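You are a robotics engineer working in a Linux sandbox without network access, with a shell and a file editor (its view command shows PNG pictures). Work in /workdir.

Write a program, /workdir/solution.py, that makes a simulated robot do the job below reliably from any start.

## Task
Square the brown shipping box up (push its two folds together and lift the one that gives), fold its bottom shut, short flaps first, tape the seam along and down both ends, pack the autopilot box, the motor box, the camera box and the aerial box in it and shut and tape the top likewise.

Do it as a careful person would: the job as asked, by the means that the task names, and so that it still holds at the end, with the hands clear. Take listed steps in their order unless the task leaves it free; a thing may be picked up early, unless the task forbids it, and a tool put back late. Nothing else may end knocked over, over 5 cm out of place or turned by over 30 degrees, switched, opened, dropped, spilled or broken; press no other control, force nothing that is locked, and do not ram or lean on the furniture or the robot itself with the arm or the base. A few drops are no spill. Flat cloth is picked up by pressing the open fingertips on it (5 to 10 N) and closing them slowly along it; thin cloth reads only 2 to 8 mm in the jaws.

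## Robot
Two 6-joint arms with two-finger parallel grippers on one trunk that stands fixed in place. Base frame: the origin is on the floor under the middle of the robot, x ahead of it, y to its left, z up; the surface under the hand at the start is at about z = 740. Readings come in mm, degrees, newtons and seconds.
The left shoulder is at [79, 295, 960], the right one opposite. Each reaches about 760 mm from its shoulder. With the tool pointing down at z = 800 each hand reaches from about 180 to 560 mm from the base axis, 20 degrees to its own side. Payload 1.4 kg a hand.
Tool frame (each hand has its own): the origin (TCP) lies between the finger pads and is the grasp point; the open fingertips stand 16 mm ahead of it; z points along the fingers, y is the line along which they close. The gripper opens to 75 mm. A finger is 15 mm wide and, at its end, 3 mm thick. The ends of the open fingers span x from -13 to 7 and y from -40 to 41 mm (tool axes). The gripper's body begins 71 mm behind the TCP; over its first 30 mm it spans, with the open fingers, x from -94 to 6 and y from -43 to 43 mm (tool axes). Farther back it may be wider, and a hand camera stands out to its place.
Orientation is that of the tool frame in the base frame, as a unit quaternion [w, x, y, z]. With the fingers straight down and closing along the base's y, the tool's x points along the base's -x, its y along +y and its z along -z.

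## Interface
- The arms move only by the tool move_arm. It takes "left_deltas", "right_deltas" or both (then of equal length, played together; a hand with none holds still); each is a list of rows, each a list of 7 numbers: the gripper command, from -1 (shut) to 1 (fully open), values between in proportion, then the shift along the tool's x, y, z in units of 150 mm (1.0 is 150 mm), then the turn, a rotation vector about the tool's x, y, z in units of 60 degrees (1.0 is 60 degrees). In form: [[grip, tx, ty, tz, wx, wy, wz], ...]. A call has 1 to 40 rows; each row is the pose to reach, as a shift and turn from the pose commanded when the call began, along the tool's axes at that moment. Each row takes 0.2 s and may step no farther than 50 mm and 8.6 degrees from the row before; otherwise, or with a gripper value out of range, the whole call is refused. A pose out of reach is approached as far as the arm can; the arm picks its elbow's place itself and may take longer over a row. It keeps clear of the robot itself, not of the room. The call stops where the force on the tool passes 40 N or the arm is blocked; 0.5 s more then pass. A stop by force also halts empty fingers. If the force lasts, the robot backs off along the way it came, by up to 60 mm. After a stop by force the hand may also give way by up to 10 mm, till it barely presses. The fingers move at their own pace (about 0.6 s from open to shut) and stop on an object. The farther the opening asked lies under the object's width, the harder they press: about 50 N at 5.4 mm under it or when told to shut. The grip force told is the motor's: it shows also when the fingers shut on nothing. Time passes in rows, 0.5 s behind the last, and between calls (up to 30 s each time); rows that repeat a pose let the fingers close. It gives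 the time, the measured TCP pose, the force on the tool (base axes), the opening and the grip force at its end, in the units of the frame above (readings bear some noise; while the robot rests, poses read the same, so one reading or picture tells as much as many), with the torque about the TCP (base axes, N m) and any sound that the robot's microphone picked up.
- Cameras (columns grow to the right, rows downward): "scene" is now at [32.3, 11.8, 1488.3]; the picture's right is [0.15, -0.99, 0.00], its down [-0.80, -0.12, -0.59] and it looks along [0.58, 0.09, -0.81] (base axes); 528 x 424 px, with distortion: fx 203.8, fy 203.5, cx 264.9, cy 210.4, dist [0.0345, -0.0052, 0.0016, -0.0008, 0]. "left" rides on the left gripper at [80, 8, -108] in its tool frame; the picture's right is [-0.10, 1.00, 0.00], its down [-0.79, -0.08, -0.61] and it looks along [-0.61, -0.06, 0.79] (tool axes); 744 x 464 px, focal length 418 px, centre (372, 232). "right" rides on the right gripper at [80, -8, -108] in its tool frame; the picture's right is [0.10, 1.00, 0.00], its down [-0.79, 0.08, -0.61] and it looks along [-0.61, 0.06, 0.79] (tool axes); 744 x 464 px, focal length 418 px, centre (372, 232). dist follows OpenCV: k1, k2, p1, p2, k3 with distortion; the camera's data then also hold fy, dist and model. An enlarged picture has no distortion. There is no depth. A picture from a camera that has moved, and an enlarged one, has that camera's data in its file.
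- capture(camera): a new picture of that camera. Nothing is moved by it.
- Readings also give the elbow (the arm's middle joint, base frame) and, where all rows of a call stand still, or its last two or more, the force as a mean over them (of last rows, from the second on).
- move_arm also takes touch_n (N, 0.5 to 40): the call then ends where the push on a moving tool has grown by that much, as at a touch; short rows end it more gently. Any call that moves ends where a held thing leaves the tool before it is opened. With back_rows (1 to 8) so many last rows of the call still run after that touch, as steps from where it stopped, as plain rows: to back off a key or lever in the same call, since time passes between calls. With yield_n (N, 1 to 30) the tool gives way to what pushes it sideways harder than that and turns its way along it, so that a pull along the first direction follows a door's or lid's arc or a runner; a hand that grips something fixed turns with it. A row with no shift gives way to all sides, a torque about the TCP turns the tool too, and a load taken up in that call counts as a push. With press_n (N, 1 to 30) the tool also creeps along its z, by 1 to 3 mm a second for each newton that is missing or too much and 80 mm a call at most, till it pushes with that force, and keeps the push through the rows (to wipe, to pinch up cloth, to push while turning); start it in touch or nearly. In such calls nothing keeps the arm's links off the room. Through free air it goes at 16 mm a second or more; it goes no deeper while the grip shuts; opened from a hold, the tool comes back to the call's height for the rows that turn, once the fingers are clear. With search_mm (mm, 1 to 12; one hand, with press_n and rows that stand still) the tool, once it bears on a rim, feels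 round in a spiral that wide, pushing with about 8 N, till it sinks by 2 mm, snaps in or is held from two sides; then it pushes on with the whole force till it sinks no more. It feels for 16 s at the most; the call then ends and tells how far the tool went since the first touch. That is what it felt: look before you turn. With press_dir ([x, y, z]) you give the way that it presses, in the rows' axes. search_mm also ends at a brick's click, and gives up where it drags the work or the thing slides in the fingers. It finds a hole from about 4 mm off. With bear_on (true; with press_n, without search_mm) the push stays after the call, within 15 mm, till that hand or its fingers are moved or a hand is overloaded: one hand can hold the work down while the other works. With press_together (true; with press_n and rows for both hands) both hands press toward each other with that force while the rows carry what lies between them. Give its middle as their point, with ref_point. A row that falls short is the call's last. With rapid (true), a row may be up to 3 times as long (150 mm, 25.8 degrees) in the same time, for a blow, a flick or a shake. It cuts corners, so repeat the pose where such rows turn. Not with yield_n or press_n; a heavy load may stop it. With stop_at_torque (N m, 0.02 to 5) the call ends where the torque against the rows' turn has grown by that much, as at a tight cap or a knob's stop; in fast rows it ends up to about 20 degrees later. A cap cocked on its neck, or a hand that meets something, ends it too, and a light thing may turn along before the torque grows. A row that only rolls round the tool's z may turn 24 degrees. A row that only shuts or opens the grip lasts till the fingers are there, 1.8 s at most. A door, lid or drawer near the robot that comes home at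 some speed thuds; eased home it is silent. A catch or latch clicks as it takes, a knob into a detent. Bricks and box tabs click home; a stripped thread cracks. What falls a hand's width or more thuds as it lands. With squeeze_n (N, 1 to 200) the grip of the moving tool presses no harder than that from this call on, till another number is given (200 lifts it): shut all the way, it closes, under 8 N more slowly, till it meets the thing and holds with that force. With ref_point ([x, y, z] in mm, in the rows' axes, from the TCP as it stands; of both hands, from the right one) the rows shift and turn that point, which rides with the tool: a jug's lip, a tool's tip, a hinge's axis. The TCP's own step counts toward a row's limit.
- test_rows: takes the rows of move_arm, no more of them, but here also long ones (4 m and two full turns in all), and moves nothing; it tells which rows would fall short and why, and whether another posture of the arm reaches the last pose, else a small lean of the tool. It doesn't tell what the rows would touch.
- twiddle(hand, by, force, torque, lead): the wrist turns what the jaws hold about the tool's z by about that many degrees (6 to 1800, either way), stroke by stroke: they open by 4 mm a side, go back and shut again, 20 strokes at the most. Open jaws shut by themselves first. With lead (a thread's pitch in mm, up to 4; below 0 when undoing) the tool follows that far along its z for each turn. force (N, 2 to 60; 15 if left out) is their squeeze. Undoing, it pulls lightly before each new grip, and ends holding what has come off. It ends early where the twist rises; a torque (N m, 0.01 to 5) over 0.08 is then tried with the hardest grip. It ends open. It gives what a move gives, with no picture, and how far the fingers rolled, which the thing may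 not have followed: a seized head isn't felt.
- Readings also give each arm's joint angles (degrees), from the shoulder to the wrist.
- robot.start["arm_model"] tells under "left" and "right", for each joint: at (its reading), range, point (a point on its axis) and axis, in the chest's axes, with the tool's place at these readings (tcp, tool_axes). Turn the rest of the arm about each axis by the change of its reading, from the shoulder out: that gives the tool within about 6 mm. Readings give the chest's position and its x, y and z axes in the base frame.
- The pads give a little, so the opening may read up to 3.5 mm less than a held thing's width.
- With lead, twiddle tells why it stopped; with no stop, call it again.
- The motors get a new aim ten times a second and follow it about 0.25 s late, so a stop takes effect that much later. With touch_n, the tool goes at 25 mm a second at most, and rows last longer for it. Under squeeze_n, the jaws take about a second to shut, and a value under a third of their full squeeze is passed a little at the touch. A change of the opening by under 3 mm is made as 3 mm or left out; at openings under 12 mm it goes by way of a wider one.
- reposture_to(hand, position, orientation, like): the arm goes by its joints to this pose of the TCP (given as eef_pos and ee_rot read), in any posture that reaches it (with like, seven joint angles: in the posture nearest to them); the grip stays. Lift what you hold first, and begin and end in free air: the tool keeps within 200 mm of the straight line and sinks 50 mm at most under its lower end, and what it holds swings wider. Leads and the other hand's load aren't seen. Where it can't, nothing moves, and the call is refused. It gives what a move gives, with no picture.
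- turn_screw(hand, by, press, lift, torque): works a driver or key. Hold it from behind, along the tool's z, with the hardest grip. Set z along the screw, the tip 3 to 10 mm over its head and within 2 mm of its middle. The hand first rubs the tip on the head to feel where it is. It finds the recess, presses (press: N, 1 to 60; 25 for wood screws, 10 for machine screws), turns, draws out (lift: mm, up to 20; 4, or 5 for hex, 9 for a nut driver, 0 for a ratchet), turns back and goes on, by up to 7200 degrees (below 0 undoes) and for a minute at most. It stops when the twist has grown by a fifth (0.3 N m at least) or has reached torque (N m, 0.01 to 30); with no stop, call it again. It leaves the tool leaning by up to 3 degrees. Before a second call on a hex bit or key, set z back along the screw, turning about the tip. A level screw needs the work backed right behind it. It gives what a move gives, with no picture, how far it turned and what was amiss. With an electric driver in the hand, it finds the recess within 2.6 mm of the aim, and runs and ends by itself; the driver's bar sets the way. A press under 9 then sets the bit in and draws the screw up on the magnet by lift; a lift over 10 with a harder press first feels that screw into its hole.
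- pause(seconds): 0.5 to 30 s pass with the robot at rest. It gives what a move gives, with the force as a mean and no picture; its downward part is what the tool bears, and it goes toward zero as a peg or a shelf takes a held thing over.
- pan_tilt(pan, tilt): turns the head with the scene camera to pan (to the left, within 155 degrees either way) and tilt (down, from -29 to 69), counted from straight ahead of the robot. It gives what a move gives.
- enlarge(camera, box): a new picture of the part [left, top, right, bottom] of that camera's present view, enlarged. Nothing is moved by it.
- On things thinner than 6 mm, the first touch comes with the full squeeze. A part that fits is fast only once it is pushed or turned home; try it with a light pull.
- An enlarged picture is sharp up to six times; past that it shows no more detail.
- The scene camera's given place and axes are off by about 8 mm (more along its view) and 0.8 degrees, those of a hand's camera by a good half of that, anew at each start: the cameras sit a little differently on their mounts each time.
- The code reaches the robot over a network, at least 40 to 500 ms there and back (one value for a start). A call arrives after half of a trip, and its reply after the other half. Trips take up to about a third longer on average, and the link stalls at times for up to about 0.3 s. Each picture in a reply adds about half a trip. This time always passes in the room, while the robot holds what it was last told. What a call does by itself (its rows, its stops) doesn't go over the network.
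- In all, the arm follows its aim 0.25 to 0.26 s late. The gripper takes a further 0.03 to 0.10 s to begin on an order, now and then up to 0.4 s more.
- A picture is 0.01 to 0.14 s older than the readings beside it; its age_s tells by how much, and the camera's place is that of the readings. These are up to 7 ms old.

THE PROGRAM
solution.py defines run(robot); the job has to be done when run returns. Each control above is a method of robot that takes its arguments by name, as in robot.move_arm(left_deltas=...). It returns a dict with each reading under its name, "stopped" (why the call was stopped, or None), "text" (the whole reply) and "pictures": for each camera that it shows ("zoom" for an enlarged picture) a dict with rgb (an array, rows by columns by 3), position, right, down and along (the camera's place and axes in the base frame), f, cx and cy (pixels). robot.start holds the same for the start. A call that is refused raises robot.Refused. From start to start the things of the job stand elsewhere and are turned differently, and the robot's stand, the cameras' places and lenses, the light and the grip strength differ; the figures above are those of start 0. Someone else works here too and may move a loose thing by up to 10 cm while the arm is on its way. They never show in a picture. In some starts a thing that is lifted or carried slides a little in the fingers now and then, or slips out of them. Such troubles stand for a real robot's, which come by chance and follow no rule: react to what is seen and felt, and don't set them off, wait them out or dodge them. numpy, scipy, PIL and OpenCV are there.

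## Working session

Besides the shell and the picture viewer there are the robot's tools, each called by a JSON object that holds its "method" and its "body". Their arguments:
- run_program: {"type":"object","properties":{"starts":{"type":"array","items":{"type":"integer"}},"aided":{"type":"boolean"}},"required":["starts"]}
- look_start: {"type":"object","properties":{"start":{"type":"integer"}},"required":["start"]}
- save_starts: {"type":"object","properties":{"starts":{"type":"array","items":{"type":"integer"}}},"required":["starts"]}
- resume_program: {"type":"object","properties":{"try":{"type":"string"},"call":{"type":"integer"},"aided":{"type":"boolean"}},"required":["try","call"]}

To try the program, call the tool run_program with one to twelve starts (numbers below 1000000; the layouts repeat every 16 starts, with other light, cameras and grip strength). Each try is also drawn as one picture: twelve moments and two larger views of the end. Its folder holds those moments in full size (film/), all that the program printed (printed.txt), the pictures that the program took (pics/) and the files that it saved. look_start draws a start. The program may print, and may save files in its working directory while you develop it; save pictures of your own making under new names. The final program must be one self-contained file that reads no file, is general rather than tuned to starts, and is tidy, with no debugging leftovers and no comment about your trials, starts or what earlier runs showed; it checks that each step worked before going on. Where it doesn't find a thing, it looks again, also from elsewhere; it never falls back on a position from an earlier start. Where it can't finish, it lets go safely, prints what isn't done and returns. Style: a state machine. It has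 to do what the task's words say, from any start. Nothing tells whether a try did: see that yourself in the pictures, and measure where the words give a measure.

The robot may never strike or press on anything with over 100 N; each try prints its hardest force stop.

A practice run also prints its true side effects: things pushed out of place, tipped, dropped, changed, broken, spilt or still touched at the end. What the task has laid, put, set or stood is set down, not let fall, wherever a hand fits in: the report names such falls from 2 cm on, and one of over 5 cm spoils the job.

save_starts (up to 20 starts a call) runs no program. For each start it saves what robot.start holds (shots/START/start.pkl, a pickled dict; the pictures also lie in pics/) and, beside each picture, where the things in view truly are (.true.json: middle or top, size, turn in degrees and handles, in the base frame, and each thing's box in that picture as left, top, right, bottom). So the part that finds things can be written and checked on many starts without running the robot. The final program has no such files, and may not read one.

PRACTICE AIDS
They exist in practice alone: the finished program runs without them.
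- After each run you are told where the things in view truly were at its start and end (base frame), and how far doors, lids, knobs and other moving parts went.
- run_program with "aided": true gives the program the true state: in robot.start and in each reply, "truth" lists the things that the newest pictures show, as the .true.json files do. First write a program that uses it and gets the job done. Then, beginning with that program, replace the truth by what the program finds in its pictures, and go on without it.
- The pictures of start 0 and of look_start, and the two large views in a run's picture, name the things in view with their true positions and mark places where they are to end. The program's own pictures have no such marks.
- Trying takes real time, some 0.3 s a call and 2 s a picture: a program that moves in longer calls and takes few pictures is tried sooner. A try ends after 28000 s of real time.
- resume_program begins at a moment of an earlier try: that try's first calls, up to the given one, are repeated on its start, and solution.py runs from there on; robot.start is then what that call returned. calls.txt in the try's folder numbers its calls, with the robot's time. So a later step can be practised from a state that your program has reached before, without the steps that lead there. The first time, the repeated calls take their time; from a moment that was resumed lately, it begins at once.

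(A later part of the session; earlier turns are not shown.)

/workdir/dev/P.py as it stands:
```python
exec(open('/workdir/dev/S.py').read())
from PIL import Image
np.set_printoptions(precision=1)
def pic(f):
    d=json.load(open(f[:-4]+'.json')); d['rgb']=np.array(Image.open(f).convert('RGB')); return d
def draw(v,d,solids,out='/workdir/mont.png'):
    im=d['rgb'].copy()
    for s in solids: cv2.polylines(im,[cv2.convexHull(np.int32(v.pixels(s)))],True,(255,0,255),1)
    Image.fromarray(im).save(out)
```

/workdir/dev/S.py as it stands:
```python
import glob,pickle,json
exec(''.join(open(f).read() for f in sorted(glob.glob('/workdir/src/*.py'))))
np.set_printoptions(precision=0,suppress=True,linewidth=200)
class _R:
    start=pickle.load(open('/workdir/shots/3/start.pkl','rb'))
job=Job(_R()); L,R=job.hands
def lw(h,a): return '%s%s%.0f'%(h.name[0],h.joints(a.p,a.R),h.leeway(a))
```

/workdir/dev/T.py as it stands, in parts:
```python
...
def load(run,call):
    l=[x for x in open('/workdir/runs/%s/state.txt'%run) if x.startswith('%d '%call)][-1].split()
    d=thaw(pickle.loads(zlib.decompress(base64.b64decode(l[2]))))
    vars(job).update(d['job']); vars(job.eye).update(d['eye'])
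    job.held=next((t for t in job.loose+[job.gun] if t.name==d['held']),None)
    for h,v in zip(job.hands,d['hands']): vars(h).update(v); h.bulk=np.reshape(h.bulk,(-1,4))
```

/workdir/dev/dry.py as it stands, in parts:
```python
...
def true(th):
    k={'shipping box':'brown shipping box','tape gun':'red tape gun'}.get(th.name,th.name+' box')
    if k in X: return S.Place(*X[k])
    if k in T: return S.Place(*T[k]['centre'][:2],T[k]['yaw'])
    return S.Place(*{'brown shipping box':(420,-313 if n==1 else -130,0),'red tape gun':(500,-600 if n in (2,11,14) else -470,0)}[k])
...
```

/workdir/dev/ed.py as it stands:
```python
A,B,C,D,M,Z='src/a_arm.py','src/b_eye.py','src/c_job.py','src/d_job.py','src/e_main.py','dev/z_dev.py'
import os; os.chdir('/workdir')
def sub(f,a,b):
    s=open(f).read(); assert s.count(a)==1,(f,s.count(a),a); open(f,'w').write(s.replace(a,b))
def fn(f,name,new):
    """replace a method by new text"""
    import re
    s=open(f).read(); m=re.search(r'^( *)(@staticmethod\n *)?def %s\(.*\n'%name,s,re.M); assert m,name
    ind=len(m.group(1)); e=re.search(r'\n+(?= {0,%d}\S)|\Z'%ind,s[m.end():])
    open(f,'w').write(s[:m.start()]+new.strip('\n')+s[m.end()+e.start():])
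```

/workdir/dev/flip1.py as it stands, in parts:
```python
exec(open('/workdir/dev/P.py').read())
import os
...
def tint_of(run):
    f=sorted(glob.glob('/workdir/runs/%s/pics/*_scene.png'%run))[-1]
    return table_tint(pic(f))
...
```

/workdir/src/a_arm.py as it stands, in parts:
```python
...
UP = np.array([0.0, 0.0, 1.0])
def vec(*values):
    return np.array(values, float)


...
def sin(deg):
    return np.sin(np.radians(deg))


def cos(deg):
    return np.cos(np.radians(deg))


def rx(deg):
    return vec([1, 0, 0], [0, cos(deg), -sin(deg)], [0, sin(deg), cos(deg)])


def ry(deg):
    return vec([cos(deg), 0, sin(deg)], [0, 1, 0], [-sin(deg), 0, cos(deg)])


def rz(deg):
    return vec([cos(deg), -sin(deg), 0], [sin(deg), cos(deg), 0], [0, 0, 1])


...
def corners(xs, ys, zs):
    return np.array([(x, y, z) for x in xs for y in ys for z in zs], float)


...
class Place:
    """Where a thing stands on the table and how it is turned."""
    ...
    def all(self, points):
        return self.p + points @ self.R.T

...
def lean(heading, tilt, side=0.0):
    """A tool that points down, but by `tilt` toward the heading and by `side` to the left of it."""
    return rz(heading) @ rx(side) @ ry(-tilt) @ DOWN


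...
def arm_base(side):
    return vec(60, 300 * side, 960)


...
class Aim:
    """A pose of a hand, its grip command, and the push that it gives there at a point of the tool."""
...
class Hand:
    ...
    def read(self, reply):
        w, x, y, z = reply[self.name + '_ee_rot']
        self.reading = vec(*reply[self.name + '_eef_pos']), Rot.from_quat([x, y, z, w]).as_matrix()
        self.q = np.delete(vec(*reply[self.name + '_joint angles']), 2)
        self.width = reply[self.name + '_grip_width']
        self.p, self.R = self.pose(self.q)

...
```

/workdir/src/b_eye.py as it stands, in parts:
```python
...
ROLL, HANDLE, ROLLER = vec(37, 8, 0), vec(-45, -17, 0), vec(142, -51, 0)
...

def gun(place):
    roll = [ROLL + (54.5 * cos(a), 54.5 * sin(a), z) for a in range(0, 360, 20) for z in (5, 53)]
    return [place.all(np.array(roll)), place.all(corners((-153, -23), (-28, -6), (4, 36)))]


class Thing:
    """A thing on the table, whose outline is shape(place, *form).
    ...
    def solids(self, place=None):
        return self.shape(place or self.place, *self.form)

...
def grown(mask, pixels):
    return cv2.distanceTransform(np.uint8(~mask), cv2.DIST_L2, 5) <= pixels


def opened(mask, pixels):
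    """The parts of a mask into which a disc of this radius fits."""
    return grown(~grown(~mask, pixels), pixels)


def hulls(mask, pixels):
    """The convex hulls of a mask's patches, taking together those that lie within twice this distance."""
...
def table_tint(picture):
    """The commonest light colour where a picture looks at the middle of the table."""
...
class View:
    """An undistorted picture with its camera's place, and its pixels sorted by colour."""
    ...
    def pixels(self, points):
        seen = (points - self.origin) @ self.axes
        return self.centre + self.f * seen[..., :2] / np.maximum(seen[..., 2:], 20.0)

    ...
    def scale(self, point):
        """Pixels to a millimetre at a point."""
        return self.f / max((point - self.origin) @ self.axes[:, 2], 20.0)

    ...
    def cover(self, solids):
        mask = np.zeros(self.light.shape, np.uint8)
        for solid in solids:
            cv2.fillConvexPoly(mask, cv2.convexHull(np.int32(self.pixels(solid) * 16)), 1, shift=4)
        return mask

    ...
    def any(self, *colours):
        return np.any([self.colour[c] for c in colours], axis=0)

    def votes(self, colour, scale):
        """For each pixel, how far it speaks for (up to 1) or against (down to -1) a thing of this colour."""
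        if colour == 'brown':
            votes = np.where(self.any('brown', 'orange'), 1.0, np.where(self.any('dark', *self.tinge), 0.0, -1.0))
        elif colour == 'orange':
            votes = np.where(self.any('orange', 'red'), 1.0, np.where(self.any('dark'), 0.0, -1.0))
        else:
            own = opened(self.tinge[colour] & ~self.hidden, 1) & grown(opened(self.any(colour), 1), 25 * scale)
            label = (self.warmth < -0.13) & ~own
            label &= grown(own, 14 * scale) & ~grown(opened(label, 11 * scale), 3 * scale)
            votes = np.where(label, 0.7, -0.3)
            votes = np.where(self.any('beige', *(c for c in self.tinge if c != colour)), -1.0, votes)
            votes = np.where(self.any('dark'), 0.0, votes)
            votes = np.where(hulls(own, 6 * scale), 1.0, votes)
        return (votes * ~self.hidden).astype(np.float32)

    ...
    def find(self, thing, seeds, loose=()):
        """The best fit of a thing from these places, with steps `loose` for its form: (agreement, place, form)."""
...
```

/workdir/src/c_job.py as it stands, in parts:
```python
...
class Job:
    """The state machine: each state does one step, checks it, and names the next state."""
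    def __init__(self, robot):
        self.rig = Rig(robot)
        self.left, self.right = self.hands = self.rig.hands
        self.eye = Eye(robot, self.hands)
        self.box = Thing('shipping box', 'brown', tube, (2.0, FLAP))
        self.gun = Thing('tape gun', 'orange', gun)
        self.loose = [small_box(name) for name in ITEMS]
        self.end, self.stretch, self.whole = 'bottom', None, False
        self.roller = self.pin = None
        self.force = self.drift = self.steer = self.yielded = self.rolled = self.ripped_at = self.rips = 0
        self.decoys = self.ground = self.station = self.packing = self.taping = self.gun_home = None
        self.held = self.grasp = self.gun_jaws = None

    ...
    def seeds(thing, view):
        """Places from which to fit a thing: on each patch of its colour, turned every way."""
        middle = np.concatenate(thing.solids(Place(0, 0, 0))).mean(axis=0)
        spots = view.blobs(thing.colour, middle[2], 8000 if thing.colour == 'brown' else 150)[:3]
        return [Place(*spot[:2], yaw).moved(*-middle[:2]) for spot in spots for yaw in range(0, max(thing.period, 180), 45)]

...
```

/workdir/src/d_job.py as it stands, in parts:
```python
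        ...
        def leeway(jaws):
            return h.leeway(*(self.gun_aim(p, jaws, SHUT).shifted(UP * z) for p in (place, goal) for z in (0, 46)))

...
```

View /workdir/mont.png

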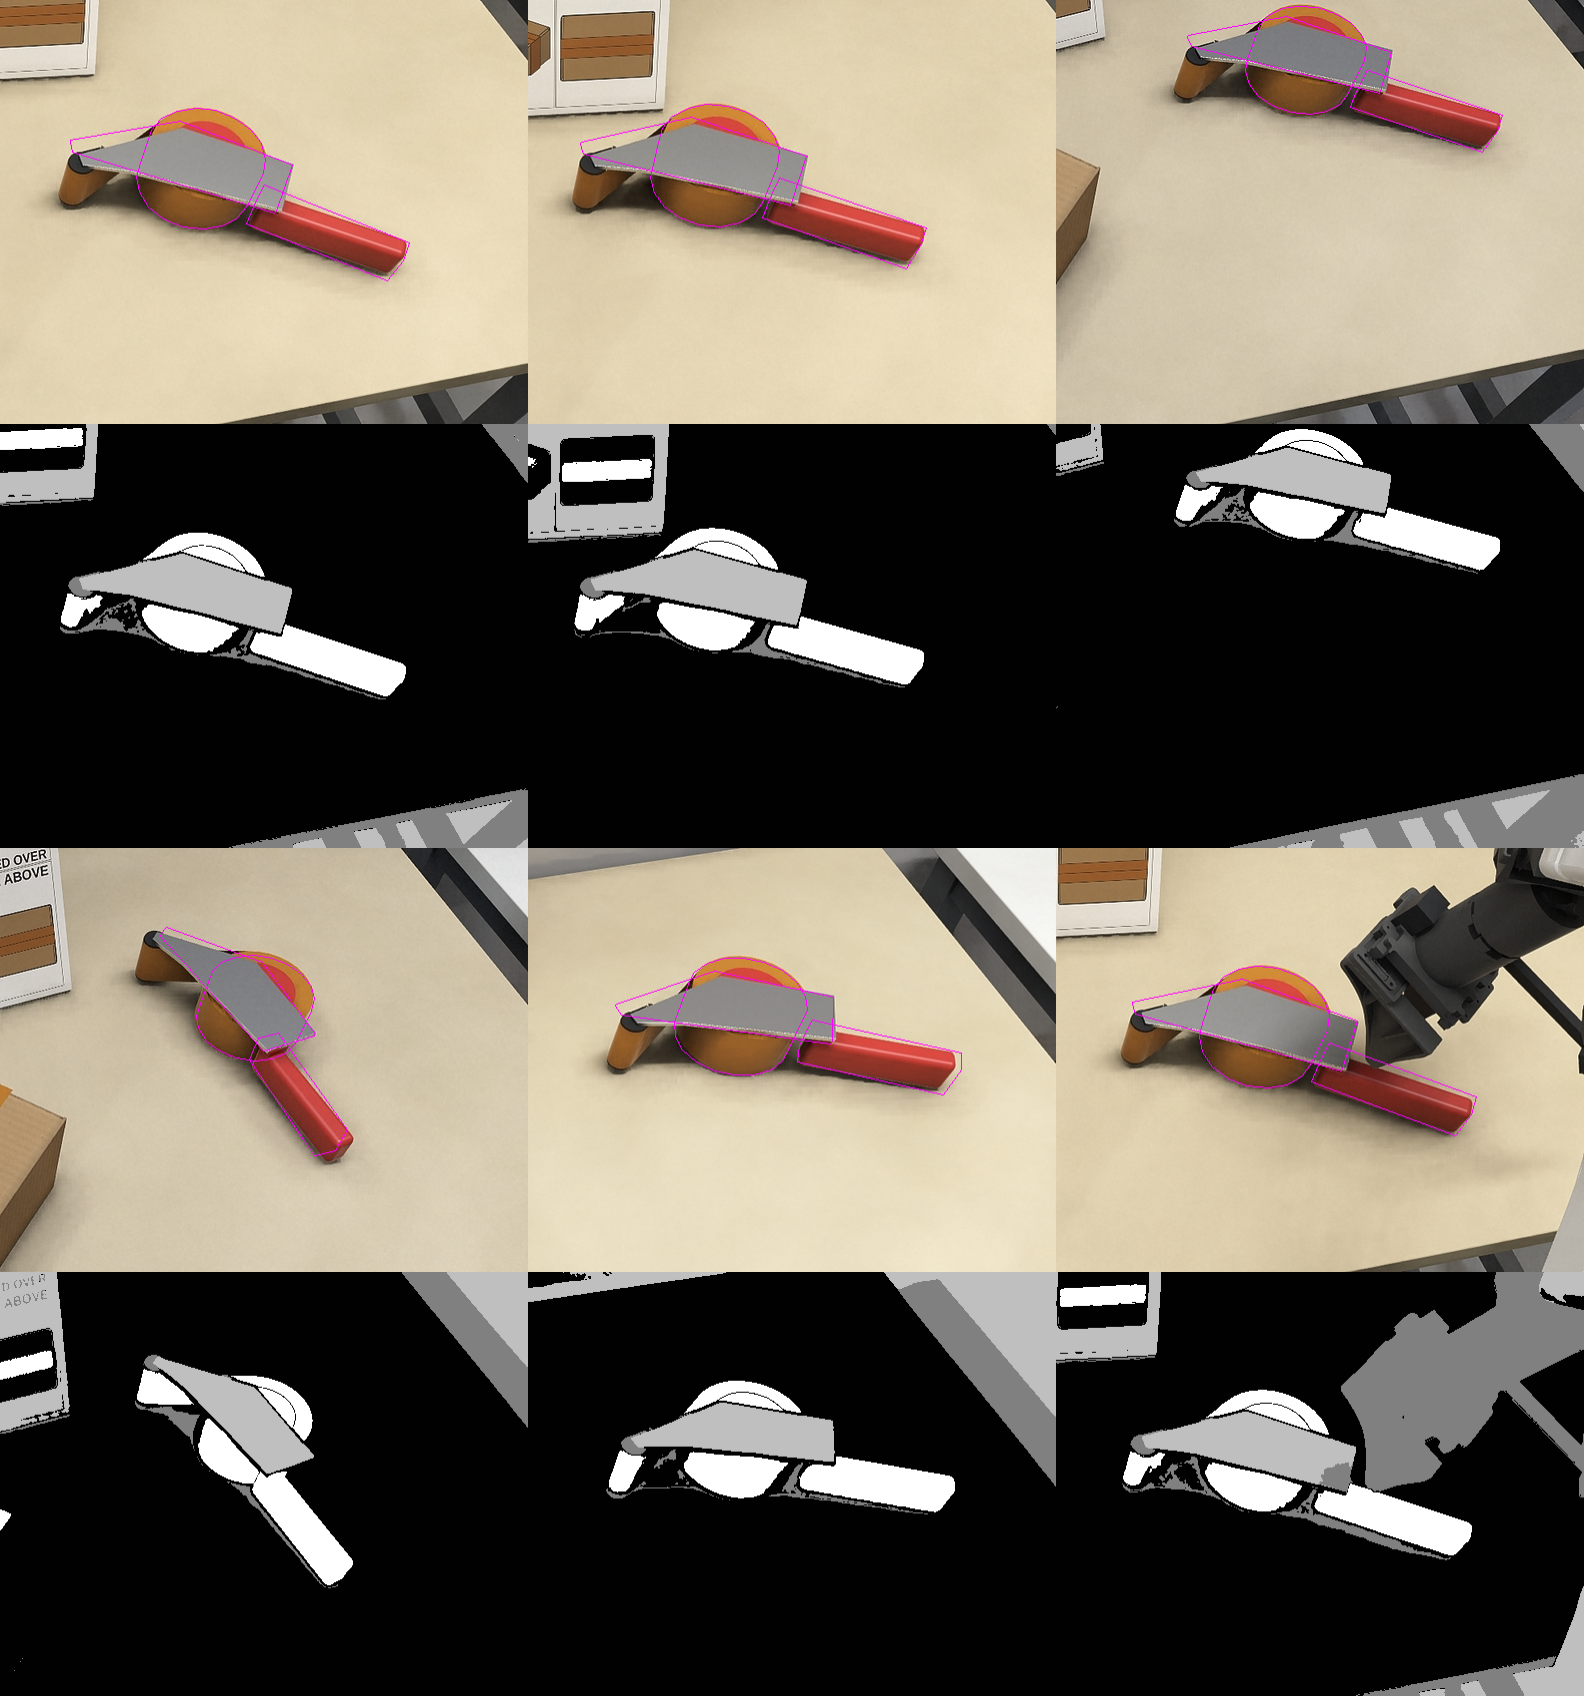

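```bash
cd /workdir; cat > dev/flip2.py <<'E'
__name__='x'
exec(open('/workdir/dev/flip1.py').read())
from scipy.optimize import minimize
data=[]
for run,n,g in (('096_start415',640,(528,-444,49)),('095_start311',2245,(629,-554,51)),('095_start311',2270,(631,-516,5)),('081_start19',474,(672,-583,60))):
    d=pic('/workdir/runs/%s/pics/%03d_zoom.png'%(run,n)); t=tint_of(run); v=View(d,t)
    grey=opened((v.warmth<-0.13)&~v.any('dark'),2)
    data.append((v,d,grey,list(g)))
def parts(x,y,a,rxx,ryy,P):
    roll = np.array([ROLL + (54.5 * cos(k), 54.5 * sin(k), z) for k in range(0, 360, 20) for z in (5, 53)])
    hd=corners((-153, -23), (-28, -6), (4, 36))
    rl=np.array([vec(P[10],P[11],0) + (13 * cos(k), 13 * sin(k), z) for k in range(0, 360, 45) for z in (5, 53)])
    pl=np.array([(P[2*i],P[2*i+1],z) for i in range(5) for z in (0,3)],float)
    return [Place(x,y,a).all(((p-UP*29-ROLL)*(1,-1,-1))@(rx(rxx)@ry(ryy)).T+UP*29+ROLL*(1,-1,1)) for p in (roll,hd,rl,pl)]
def score(v,grey,S):
    own=v.any('orange','red'); pl=v.cover(S[3:])>0; o=(v.cover(S[:3])>0)&~pl
    return (2*(grey&pl).sum()-pl.sum())+(2*(own&o).sum()-o.sum())
def pattern(f,x,steps):
    x=np.array(x,float); top=f(x)
    for size in (1,.5,.25,.1):
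        for _ in range(12):
            b=top
            M=list(np.diag(steps)); M+=[a+s*c for i,a in enumerate(M) for c in M[:i] for s in (1,-1)] if len(steps)<6 else []
            for m in M:
                for s in (1,-1):
                    val=f(x+s*size*m)
                    if val>top: x,top=x+s*size*m,val
            if b==top: break
    return x,top
P=np.array([-41,-33,-38,26,71,27,151,-46,144,-56,142,-51],float); X=[np.r_[g,0,0] for *_,g in data]
for it in range(3):
    for i,(v,d,grey,g) in enumerate(data): X[i],top=pattern(lambda x:score(v,grey,parts(*x,P)),X[i],[5,5,3,3,3])
    P,top=pattern(lambda P:sum(score(v,grey,parts(*x,P)) for (v,d,grey,g),x in zip(data,X)),P,[5.]*12)
    print(np.round(X,1).tolist(),np.round(P),top)
ims=[]
for (v,d,grey,g),x in zip(data,X):
    im=d['rgb'].copy()
    for s in parts(*x,P): cv2.polylines(im,[cv2.convexHull(np.int32(v.pixels(s)))],True,(255,0,255),1)
    ims.append(im)
Image.fromarray(np.vstack([np.hstack(ims[:2]),np.hstack(ims[2:])])).save('/workdir/mont.png')
E
time python3 dev/flip2.py
```

```text
[[531.2, -448.2, 59.5, 0.3, -9.8], [631.5, -557.8, 59.6, 0.4, -6.0], [631.8, -513.5, 8.0, 0.3, 0.3], [676.5, -587.0, 68.1, -0.3, -6.9]] [-37. -28. -38.  27.  70.  22. 144. -46. 156. -58. 142. -52.] 57714
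[[531.8, -449.0, 58.3, -2.6, -10.0], [632.8, -559.0, 59.2, -2.8, -7.2], [631.8, -517.2, 8.0, -5.0, -2.0], [676.5, -588.2, 68.1, -1.0, -7.6]] [-37. -24. -37.  27.  69.  20. 145. -46. 156. -58. 143. -55.] 59547
[[531.8, -449.5, 58.0, -2.8, -10.4], [632.8, -559.0, 59.2, -2.8, -7.2], [632.5, -517.2, 7.7, -5.7, -2.0], [677.2, -588.8, 67.4, -3.3, -7.6]] [-37. -24. -37.  27.  69.  20. 145. -46. 156. -58. 143. -55.] 59788
real	0m7.374s
user	0m7.374s
sys	0m0.128s
```

View /workdir/mont.png

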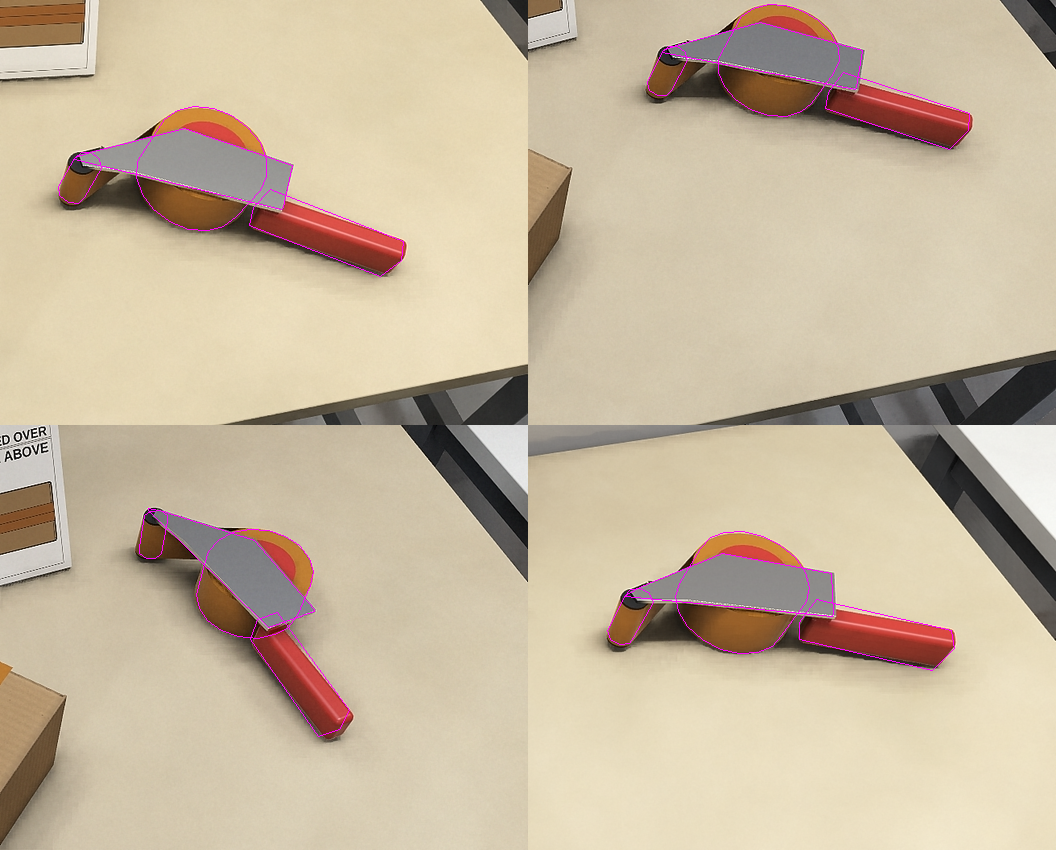

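```bash
cd /workdir; python3 - <<'E'
import json,glob
for f in sorted(glob.glob('/workdir/shots/*/pics/*scene*.true.json'))[:40]:
    d=json.load(open(f)); L=d if isinstance(d,list) else d.get('things',d)
    for t in L:
        if 'gun' in t['name']: print(f[15:22],t); break
    else: continue
    break
E
grep -l "tape gun" runs/095_start311/pics/22[4-9]*.json | head -3; ls runs/095_start311/pics | grep -c true; grep -n "see.*tape" runs/095_start311/log.txt | tail -12 | cut -c1-160
```

```text
1/pics/ {'name': 'red tape gun', 'centre': [420.0, -653.0, 769.0], 'size': [307.0, 125.0, 58.0], 'yaw': -20.0, 'tilt': 0, 'foot_top_z': [740.0, 798.0], 'handles': [[326.0, -637.0, 769.0]], 'box': [359, 128, 399, 192]}
0
1222: see #1904 tape ok [0.87] (481 -433 59) 
1235: see #1918 tape NO [0.86] (481 -433 59) err(-1 -8 3) 
1301: see #2037 tape ok [0.87] (472 -436 58) 
1314: see #2052 tape NO [0.85] (472 -436 58) err(-1 -8 3) 
1380: see #2168 tape ok [0.73, 0.72] (639 -556 38) 
1382: see #2170 tape ok [0.74, 0.87] (595 -613 -115) err(-40 -68 6) 
1390: see #2175 tape ok [0.71, 0.73] (590 -605 -119) 
1392: see #2177 tape NO [0.69, 0.73] (590 -605 -119) err(-45 -60 2) 
1396: see #2182 tape ok [0.65, 0.74] (629 -519 -8) 
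1398: see #2184 tape NO [0.73, 0.49] (629 -519 -8) err(0 -13 -20) 
1407: see #2193 tape ok [0.74, 0.74] (638 -519 -9) 
1409: see #2195 tape NO [0.74, 0.75] (638 -519 -9) err(1 -13 -21) 
```

```bash
cd /workdir; cat > dev/flip3.py <<'E'
s=open('/workdir/dev/flip2.py').read()
exec(s[:s.index('def parts')]); exec(s[s.index('def score'):s.index('P=np.array')])
def parts(x,y,a,P):
    roll = np.array([ROLL + (54.5 * cos(k), 54.5 * sin(k), z) for k in range(0, 360, 20) for z in (5, 53)])
    hd=np.r_[corners((P[12],), (-28, -6), (P[13]-16, P[13]+16)),corners((-23,), (-28, -6), (P[14]-16, P[14]+16))]
    rl=np.array([vec(P[10],P[11],0) + (13 * cos(k), 13 * sin(k), z) for k in range(0, 360, 45) for z in (5, 53)])
    pl=np.array([(P[2*i],P[2*i+1],z) for i in range(5) for z in (P[15],P[15]+3)],float)
    return [Place(x,y,a).all(p*(1,-1,1)) for p in (roll,hd,rl,pl)]
P=np.array([-37,-24,-37,27,69,20,145,-46,156,-58,143,-55,-153,20,20,55],float); X=[np.array(g,float)+(3,-4,8) for *_,g in data]
for it in range(4):
    for i,(v,d,grey,g) in enumerate(data): X[i],top=pattern(lambda x:score(v,grey,parts(*x,P)),X[i],[5,5,3])
    P,top=pattern(lambda P:sum(score(v,grey,parts(*x,P)) for (v,d,grey,g),x in zip(data,X)),P,[5.]*16)
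print(np.round(X,1).tolist(),np.round(P),top)
E
python3 dev/flip3.py
```

```text
[[530.2, -448.0, 55.0], [632.5, -557.5, 57.4], [632.2, -518.2, 10.0], [676.2, -587.0, 66.0]] [ -39.  -34.  -38.   18.   66.   22.  142.  -46.  154.  -53.  140.  -48. -151.   19.   30.   55.] 59365
```

```bash
cd /workdir; grep -n -B8 -A4 "passed its limit" runs/095_start315/log.txt | cut -c1-220 | head -30; grep -n -B3 -A3 "passed its limit\|stopped" runs/096_start411/calls.txt | cut -c1-200 | head; python3 - <<'E'
exec(open('/workdir/dev/S.py').read())
for z in (1015,1030):
  for r in (300,340,380,420):
    p=arm_base(-1)*(1,1,0)+rz(-12)@(r,0,z)
    print(z,r,[ (hd,[int(R.leeway(Aim(p,lean(-12+hd,t)))) for t in (-30,-15,0,15,30,45)]) for hd in (0,90,-90)])
E
```

```text
176- .short_flaps:1585 #199 t346 L[439 52 862] e[-3 -1 0] r0 F[0 -3 2] w0 R[441 -105 861] e[-3 -3 -2] r1 F[-1 1 3] w0 
177- snap #201 leftW=90 left_b=152 {'centre': [345.0, -24.0, 866.0], 'yaw': -89.0, 'tilt': 90}
178- .short_flaps:1596 #202 t354 L[442 80 998] e[0 0 -2] r0 F[0 -1 -3] w0 R[445 -134 999] e[1 -3 -1] r0 F[-2 0 -3] w0 
179-== ready_gun #202 t354
180- .withdraw:943 #203 t360 R[93 -516 975] e[1 -1 2] r0 F[2 0 0] w0 
181- see #204 tape ok [0.9] (584 -625 32) 
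182- .move_gun:1705 #205 t365 R[610 -597 839] e[-2 1 1] r1 F[-5 3 0] w0 
183- see #206 tape NO [0.88] (584 -625 32) err(1 -5 3) 
184: .move_gun:1706 #208 t369 R[601 -580 803] e[0 0 0] r0 F[1 -1 0] w0 STOP stopped in row 5 (right hand): the force on the tool passed its limit at 40 N (the readings are from after the stop); the commanded pose is now 
185:!! Trouble a move was stopped: stopped in row 5 (right hand): the force on the tool passed its limit at 40 N (the readings are from after the stop); the commanded pose is now the measured one [('ready_gun', 1716), ('
186-== let_go #208 t369
187- .relax:1947 #209 t371 L[442 81 1000] e[0 0 0] r0 F[-1 1 -1] w0 R[600 -580 802] e[-1 0 0] r0 F[0 0 -1] w0 
188- .draw_back:1955 #210 t372 L[433 118 1045] e[0 1 -2] r0 F[-1 0 -1] w0 
189- .draw_back:1955 #211 t374 R[568 -563 845] e[-4 2 -10] r1 F[4 -3 0] w0 
1015 300 [(0, [-32, -14, 2, 18, 33, 44]), (90, [0, 3, 4, 2, 0, -7]), (-90, [0, 3, 4, 2, 0, -7])]
1015 340 [(0, [-44, -24, -1, 17, 28, 40]), (90, [0, 1, 2, 0, -2, -9]), (-90, [0, 1, 2, 0, -2, -9])]
1015 380 [(0, [-42, -33, -9, 12, 23, 35]), (90, [-4, -2, -1, -2, -6, -12]), (-90, [-4, -2, -1, -2, -6, -12])]
1015 420 [(0, [-41, -31, -21, 6, 17, 29]), (90, [-11, -9, -9, -10, -14, -20]), (-90, [-11, -9, -9, -10, -14, -20])]
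1030 300 [(0, [-37, -18, -1, 15, 30, 41]), (90, [-2, 0, 0, 0, -4, -11]), (-90, [-2, 0, 0, 0, -4, -11])]
1030 340 [(0, [-46, -33, -6, 14, 26, 37]), (90, [-4, -1, -1, -2, -6, -12]), (-90, [-4, -1, -1, -2, -6, -12])]
1030 380 [(0, [-44, -34, -16, 10, 21, 32]), (90, [-8, -6, -5, -7, -10, -16]), (-90, [-8, -6, -5, -7, -10, -16])]
1030 420 [(0, [-42, -32, -22, 4, 15, 27]), (90, [-16, -15, -15, -17, -21, -28]), (-90, [-16, -15, -15, -17, -21, -28])]
```

```bash
cd /workdir; python3 - <<'E'
exec(open('/workdir/dev/ed.py').read())
sub(B,'''def gun(place):
    roll = [ROLL + (54.5 * cos(a), 54.5 * sin(a), z) for a in range(0, 360, 20) for z in (5, 53)]
    return [place.all(np.array(roll)), place.all(corners((-153, -23), (-28, -6), (4, 36)))]
''','''def gun(place, side):
    """The tape gun's roll and handle. It lies on its plate (side 1), or has fallen over and shows it (side -1)."""
    roll = np.array([ROLL + (54.5 * cos(a), 54.5 * sin(a), z) for a in range(0, 360, 20) for z in (5, 53)])
    plate = [vec([-39, -34, 57], [-38, 18, 57], [66, 22, 57], [150, -50, 57])] * int(side < 0)
    return [place.all(part * (1, side, 1)) for part in [roll, corners((-153, -23), (-28, -6), (4, 36))] + plate]
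''')
sub(B,'''            votes = np.where(self.any('orange', 'red'), 1.0, np.where(self.any('dark'), 0.0, -1.0))
''','''            own = self.any('orange', 'red') & ~self.hidden
            plate = opened((self.warmth < -0.13) & ~self.any('dark'), 9 * scale) & hulls(opened(own, 2), 22 * scale)
            votes = np.where(own | grown(plate, 2), 1.0, np.where(self.any('dark'), 0.0, -1.0))
''')
sub(C,"Thing('tape gun', 'orange', gun)","Thing('tape gun', 'orange', gun, (1,), (-1,))")
E
cat > dev/flip4.py <<'E'
exec(open('/workdir/dev/P.py').read())
import time,sys
rows=[]
fl=[('096_start415',640),('096_start415',746),('095_start311',2245),('095_start311',2270),('081_start19',474),('096_start415',642),('095_start311',2247)]
fs=['/workdir/runs/%s/pics/%03d_zoom.png'%a for a in fl]
for d in sorted(glob.glob('/workdir/runs/096_start4*'))[:11]:
    c=[]
    for f in sorted(glob.glob(d+'/pics/*_zoom.json'),key=lambda f:int(f.split('/')[-1].split('_')[0])):
        j=json.load(open(f))
        if j['cx']<60 and j['f']>600: c.append(f[:-5]+'.png')
    fs+=c[-1:]+c[1:-1:4]
for f in fs:
    t=table_tint(pic(f[:f.rindex('/')]+'/'+sorted(x for x in __import__('os').listdir(f[:f.rindex('/')]) if x.endswith('scene.png'))[-1]))
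    v=View(pic(f),t); out=[]
    g=Thing('g','orange',gun,(1,),(-1,)); seeds=Job.seeds(g,v)
    if not seeds: continue
    t0=time.time()
    for form in g.forms:
        g.form=form; a,p,_=v.find(g,seeds); m=v.cover(g.solids(p)); vo=v.votes('orange',v.scale(p.p))
        out.append((a,p,vo[m>0].sum()))
    n=int(((vo>0)&~v.any('orange','red')).sum())
    print(f[14:].replace('/pics','').replace('_zoom.png',''),'ratio %.2f'%(out[1][2]/out[0][2]),*('%.2f(%.0f %.0f %.0f)'%(a,p.x,p.y,p.yaw) for a,p,_ in out),'plate px',n,'%.1fs'%(time.time()-t0))
E
python3 dev/flip4.py
```

```text
096_start415/640 ratio 0.93 0.75(535 -448 36) 0.88(531 -448 54) plate px 1705 3.0s
096_start415/746 ratio 0.92 0.75(596 -415 39) 0.80(594 -413 58) plate px 1658 3.0s
095_start311/2245 ratio 1.19 0.76(636 -559 38) 0.88(633 -557 57) plate px 7235 3.2s
095_start311/2270 ratio 1.25 0.73(635 -522 -8) 0.88(633 -518 10) plate px 6644 3.3s
081_start19/474 ratio 1.15 0.77(682 -587 48) 0.87(678 -587 66) plate px 7972 3.1s
096_start415/642 ratio 1.20 0.75(535 -448 36) 0.88(531 -447 54) plate px 8541 2.7s
095_start311/2247 ratio 1.10 0.80(634 -557 34) 0.86(635 -555 57) plate px 7756 3.2s
096_start400/748 ratio 0.71 0.86(518 -500 7) 0.71(515 -499 28) plate px 0 2.0s
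096_start400/014 ratio 0.73 0.86(516 -497 6) 0.70(512 -498 27) plate px 0 1.1s
096_start400/238 ratio 0.79 0.85(516 -499 5) 0.74(511 -499 24) plate px 0 1.0s
096_start400/616 ratio 0.83 0.85(459 -456 58) 0.74(457 -457 77) plate px 0 3.1s
096_start401/929 ratio 0.69 0.82(417 -645 -18) 0.69(413 -644 2) plate px 0 1.8s
096_start401/013 ratio 0.86 0.84(411 -642 -19) 0.77(407 -639 -1) plate px 0 1.2s
096_start401/390 ratio 0.77 0.82(412 -643 -20) 0.71(411 -641 -2) plate px 0 1.9s
096_start401/792 ratio 0.84 0.82(464 -423 60) 0.73(462 -426 78) plate px 0 2.8s
096_start402/714 ratio 0.76 0.89(473 -649 16) 0.74(471 -645 35) plate px 0 1.8s
096_start402/013 ratio 0.82 0.89(471 -644 14) 0.78(473 -649 46) plate px 0 1.2s
096_start402/224 ratio 0.76 0.89(471 -644 14) 0.74(469 -642 33) plate px 0 1.8s
096_start402/533 ratio 0.80 0.87(485 -448 56) 0.74(482 -446 75) plate px 33 2.7s
096_start403/740 ratio 0.73 0.89(542 -462 5) 0.72(541 -460 25) plate px 0 3.1s
096_start403/013 ratio 0.80 0.90(538 -461 6) 0.73(537 -458 25) plate px 0 1.0s
096_start403/215 ratio 0.78 0.88(537 -462 5) 0.74(534 -461 23) plate px 0 1.9s
096_start403/600 ratio 0.83 0.87(486 -454 56) 0.75(484 -454 75) plate px 0 2.1s
096_start404/692 ratio 0.74 0.88(510 -561 -6) 0.72(509 -559 12) plate px 0 1.1s
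096_start404/013 ratio 0.78 0.88(505 -556 -5) 0.68(510 -556 13) plate px 0 1.1s
096_start404/190 ratio 0.78 0.86(507 -555 -7) 0.73(503 -554 10) plate px 0 1.0s
096_start404/545 ratio 0.84 0.87(497 -430 57) 0.75(493 -427 76) plate px 0 2.2s
096_start404/682 ratio 0.86 0.87(511 -491 49) 0.79(507 -488 66) plate px 0 2.0s
096_start405/752 ratio 0.74 0.90(462 -554 4) 0.73(461 -551 24) plate px 0 1.7s
096_start405/013 ratio 0.75 0.90(457 -548 2) 0.75(456 -544 20) plate px 0 1.2s
096_start405/188 ratio 0.77 0.90(457 -548 2) 0.75(456 -545 21) plate px 0 1.6s
096_start405/617 ratio 0.83 0.88(479 -443 59) 0.75(476 -441 78) plate px 0 2.9s
096_start406/878 ratio 0.71 0.88(424 -541 -2) 0.72(421 -539 18) plate px 0 2.1s
096_start406/013 ratio 0.76 0.89(417 -534 -2) 0.73(416 -532 17) plate px 0 1.2s
096_start406/234 ratio 0.77 0.87(419 -533 -2) 0.72(414 -534 16) plate px 0 1.8s
096_start406/602 ratio 0.85 0.86(476 -439 57) 0.78(471 -437 75) plate px 0 2.8s
096_start406/737 ratio 0.88 0.85(478 -443 63) 0.76(474 -442 82) plate px 0 2.6s
096_start409/744 ratio 0.76 0.89(582 -635 1) 0.73(581 -632 21) plate px 0 1.8s
096_start409/013 ratio 0.75 0.89(581 -631 0) 0.70(582 -628 19) plate px 0 1.0s
096_start409/231 ratio 0.80 0.88(578 -630 0) 0.76(576 -627 18) plate px 0 1.7s
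096_start409/607 ratio 0.84 0.87(477 -434 57) 0.75(474 -432 75) plate px 61 2.9s
096_start410/730 ratio 0.64 0.82(426 -456 -8) 0.67(424 -456 12) plate px 0 1.1s
096_start410/013 ratio 0.65 0.84(423 -455 -10) 0.68(420 -454 10) plate px 0 1.0s
096_start410/225 ratio 0.76 0.83(421 -456 -11) 0.72(420 -455 7) plate px 0 1.0s
096_start410/597 ratio 0.83 0.82(477 -421 60) 0.73(475 -424 78) plate px 0 2.7s
096_start411/760 ratio 0.81 0.84(587 -628 41) 0.74(579 -624 65) plate px 0 2.1s
096_start411/013 ratio 0.81 0.87(568 -615 31) 0.71(571 -616 48) plate px 0 0.9s
096_start411/233 ratio 0.76 0.85(568 -615 31) 0.72(565 -614 52) plate px 0 2.0s
096_start411/258 ratio 0.78 0.83(458 -433 59) 0.71(456 -436 77) plate px 0 2.8s
096_start411/732 ratio 0.78 0.84(456 -429 60) 0.71(454 -432 77) plate px 0 2.9s
096_start411/746 ratio 0.81 0.83(580 -623 43) 0.73(572 -621 66) plate px 0 2.7s
096_start414/781 ratio 0.74 0.88(609 -641 -1) 0.72(608 -640 19) plate px 0 1.0s
096_start414/013 ratio 0.73 0.87(607 -633 357) 0.80(607 -665 -0) plate px 0 1.0s
096_start414/256 ratio 0.73 0.87(603 -633 -3) 0.71(602 -632 16) plate px 0 1.1s
096_start414/595 ratio 0.80 0.88(468 -432 58) 0.74(465 -431 77) plate px 0 3.0s
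```

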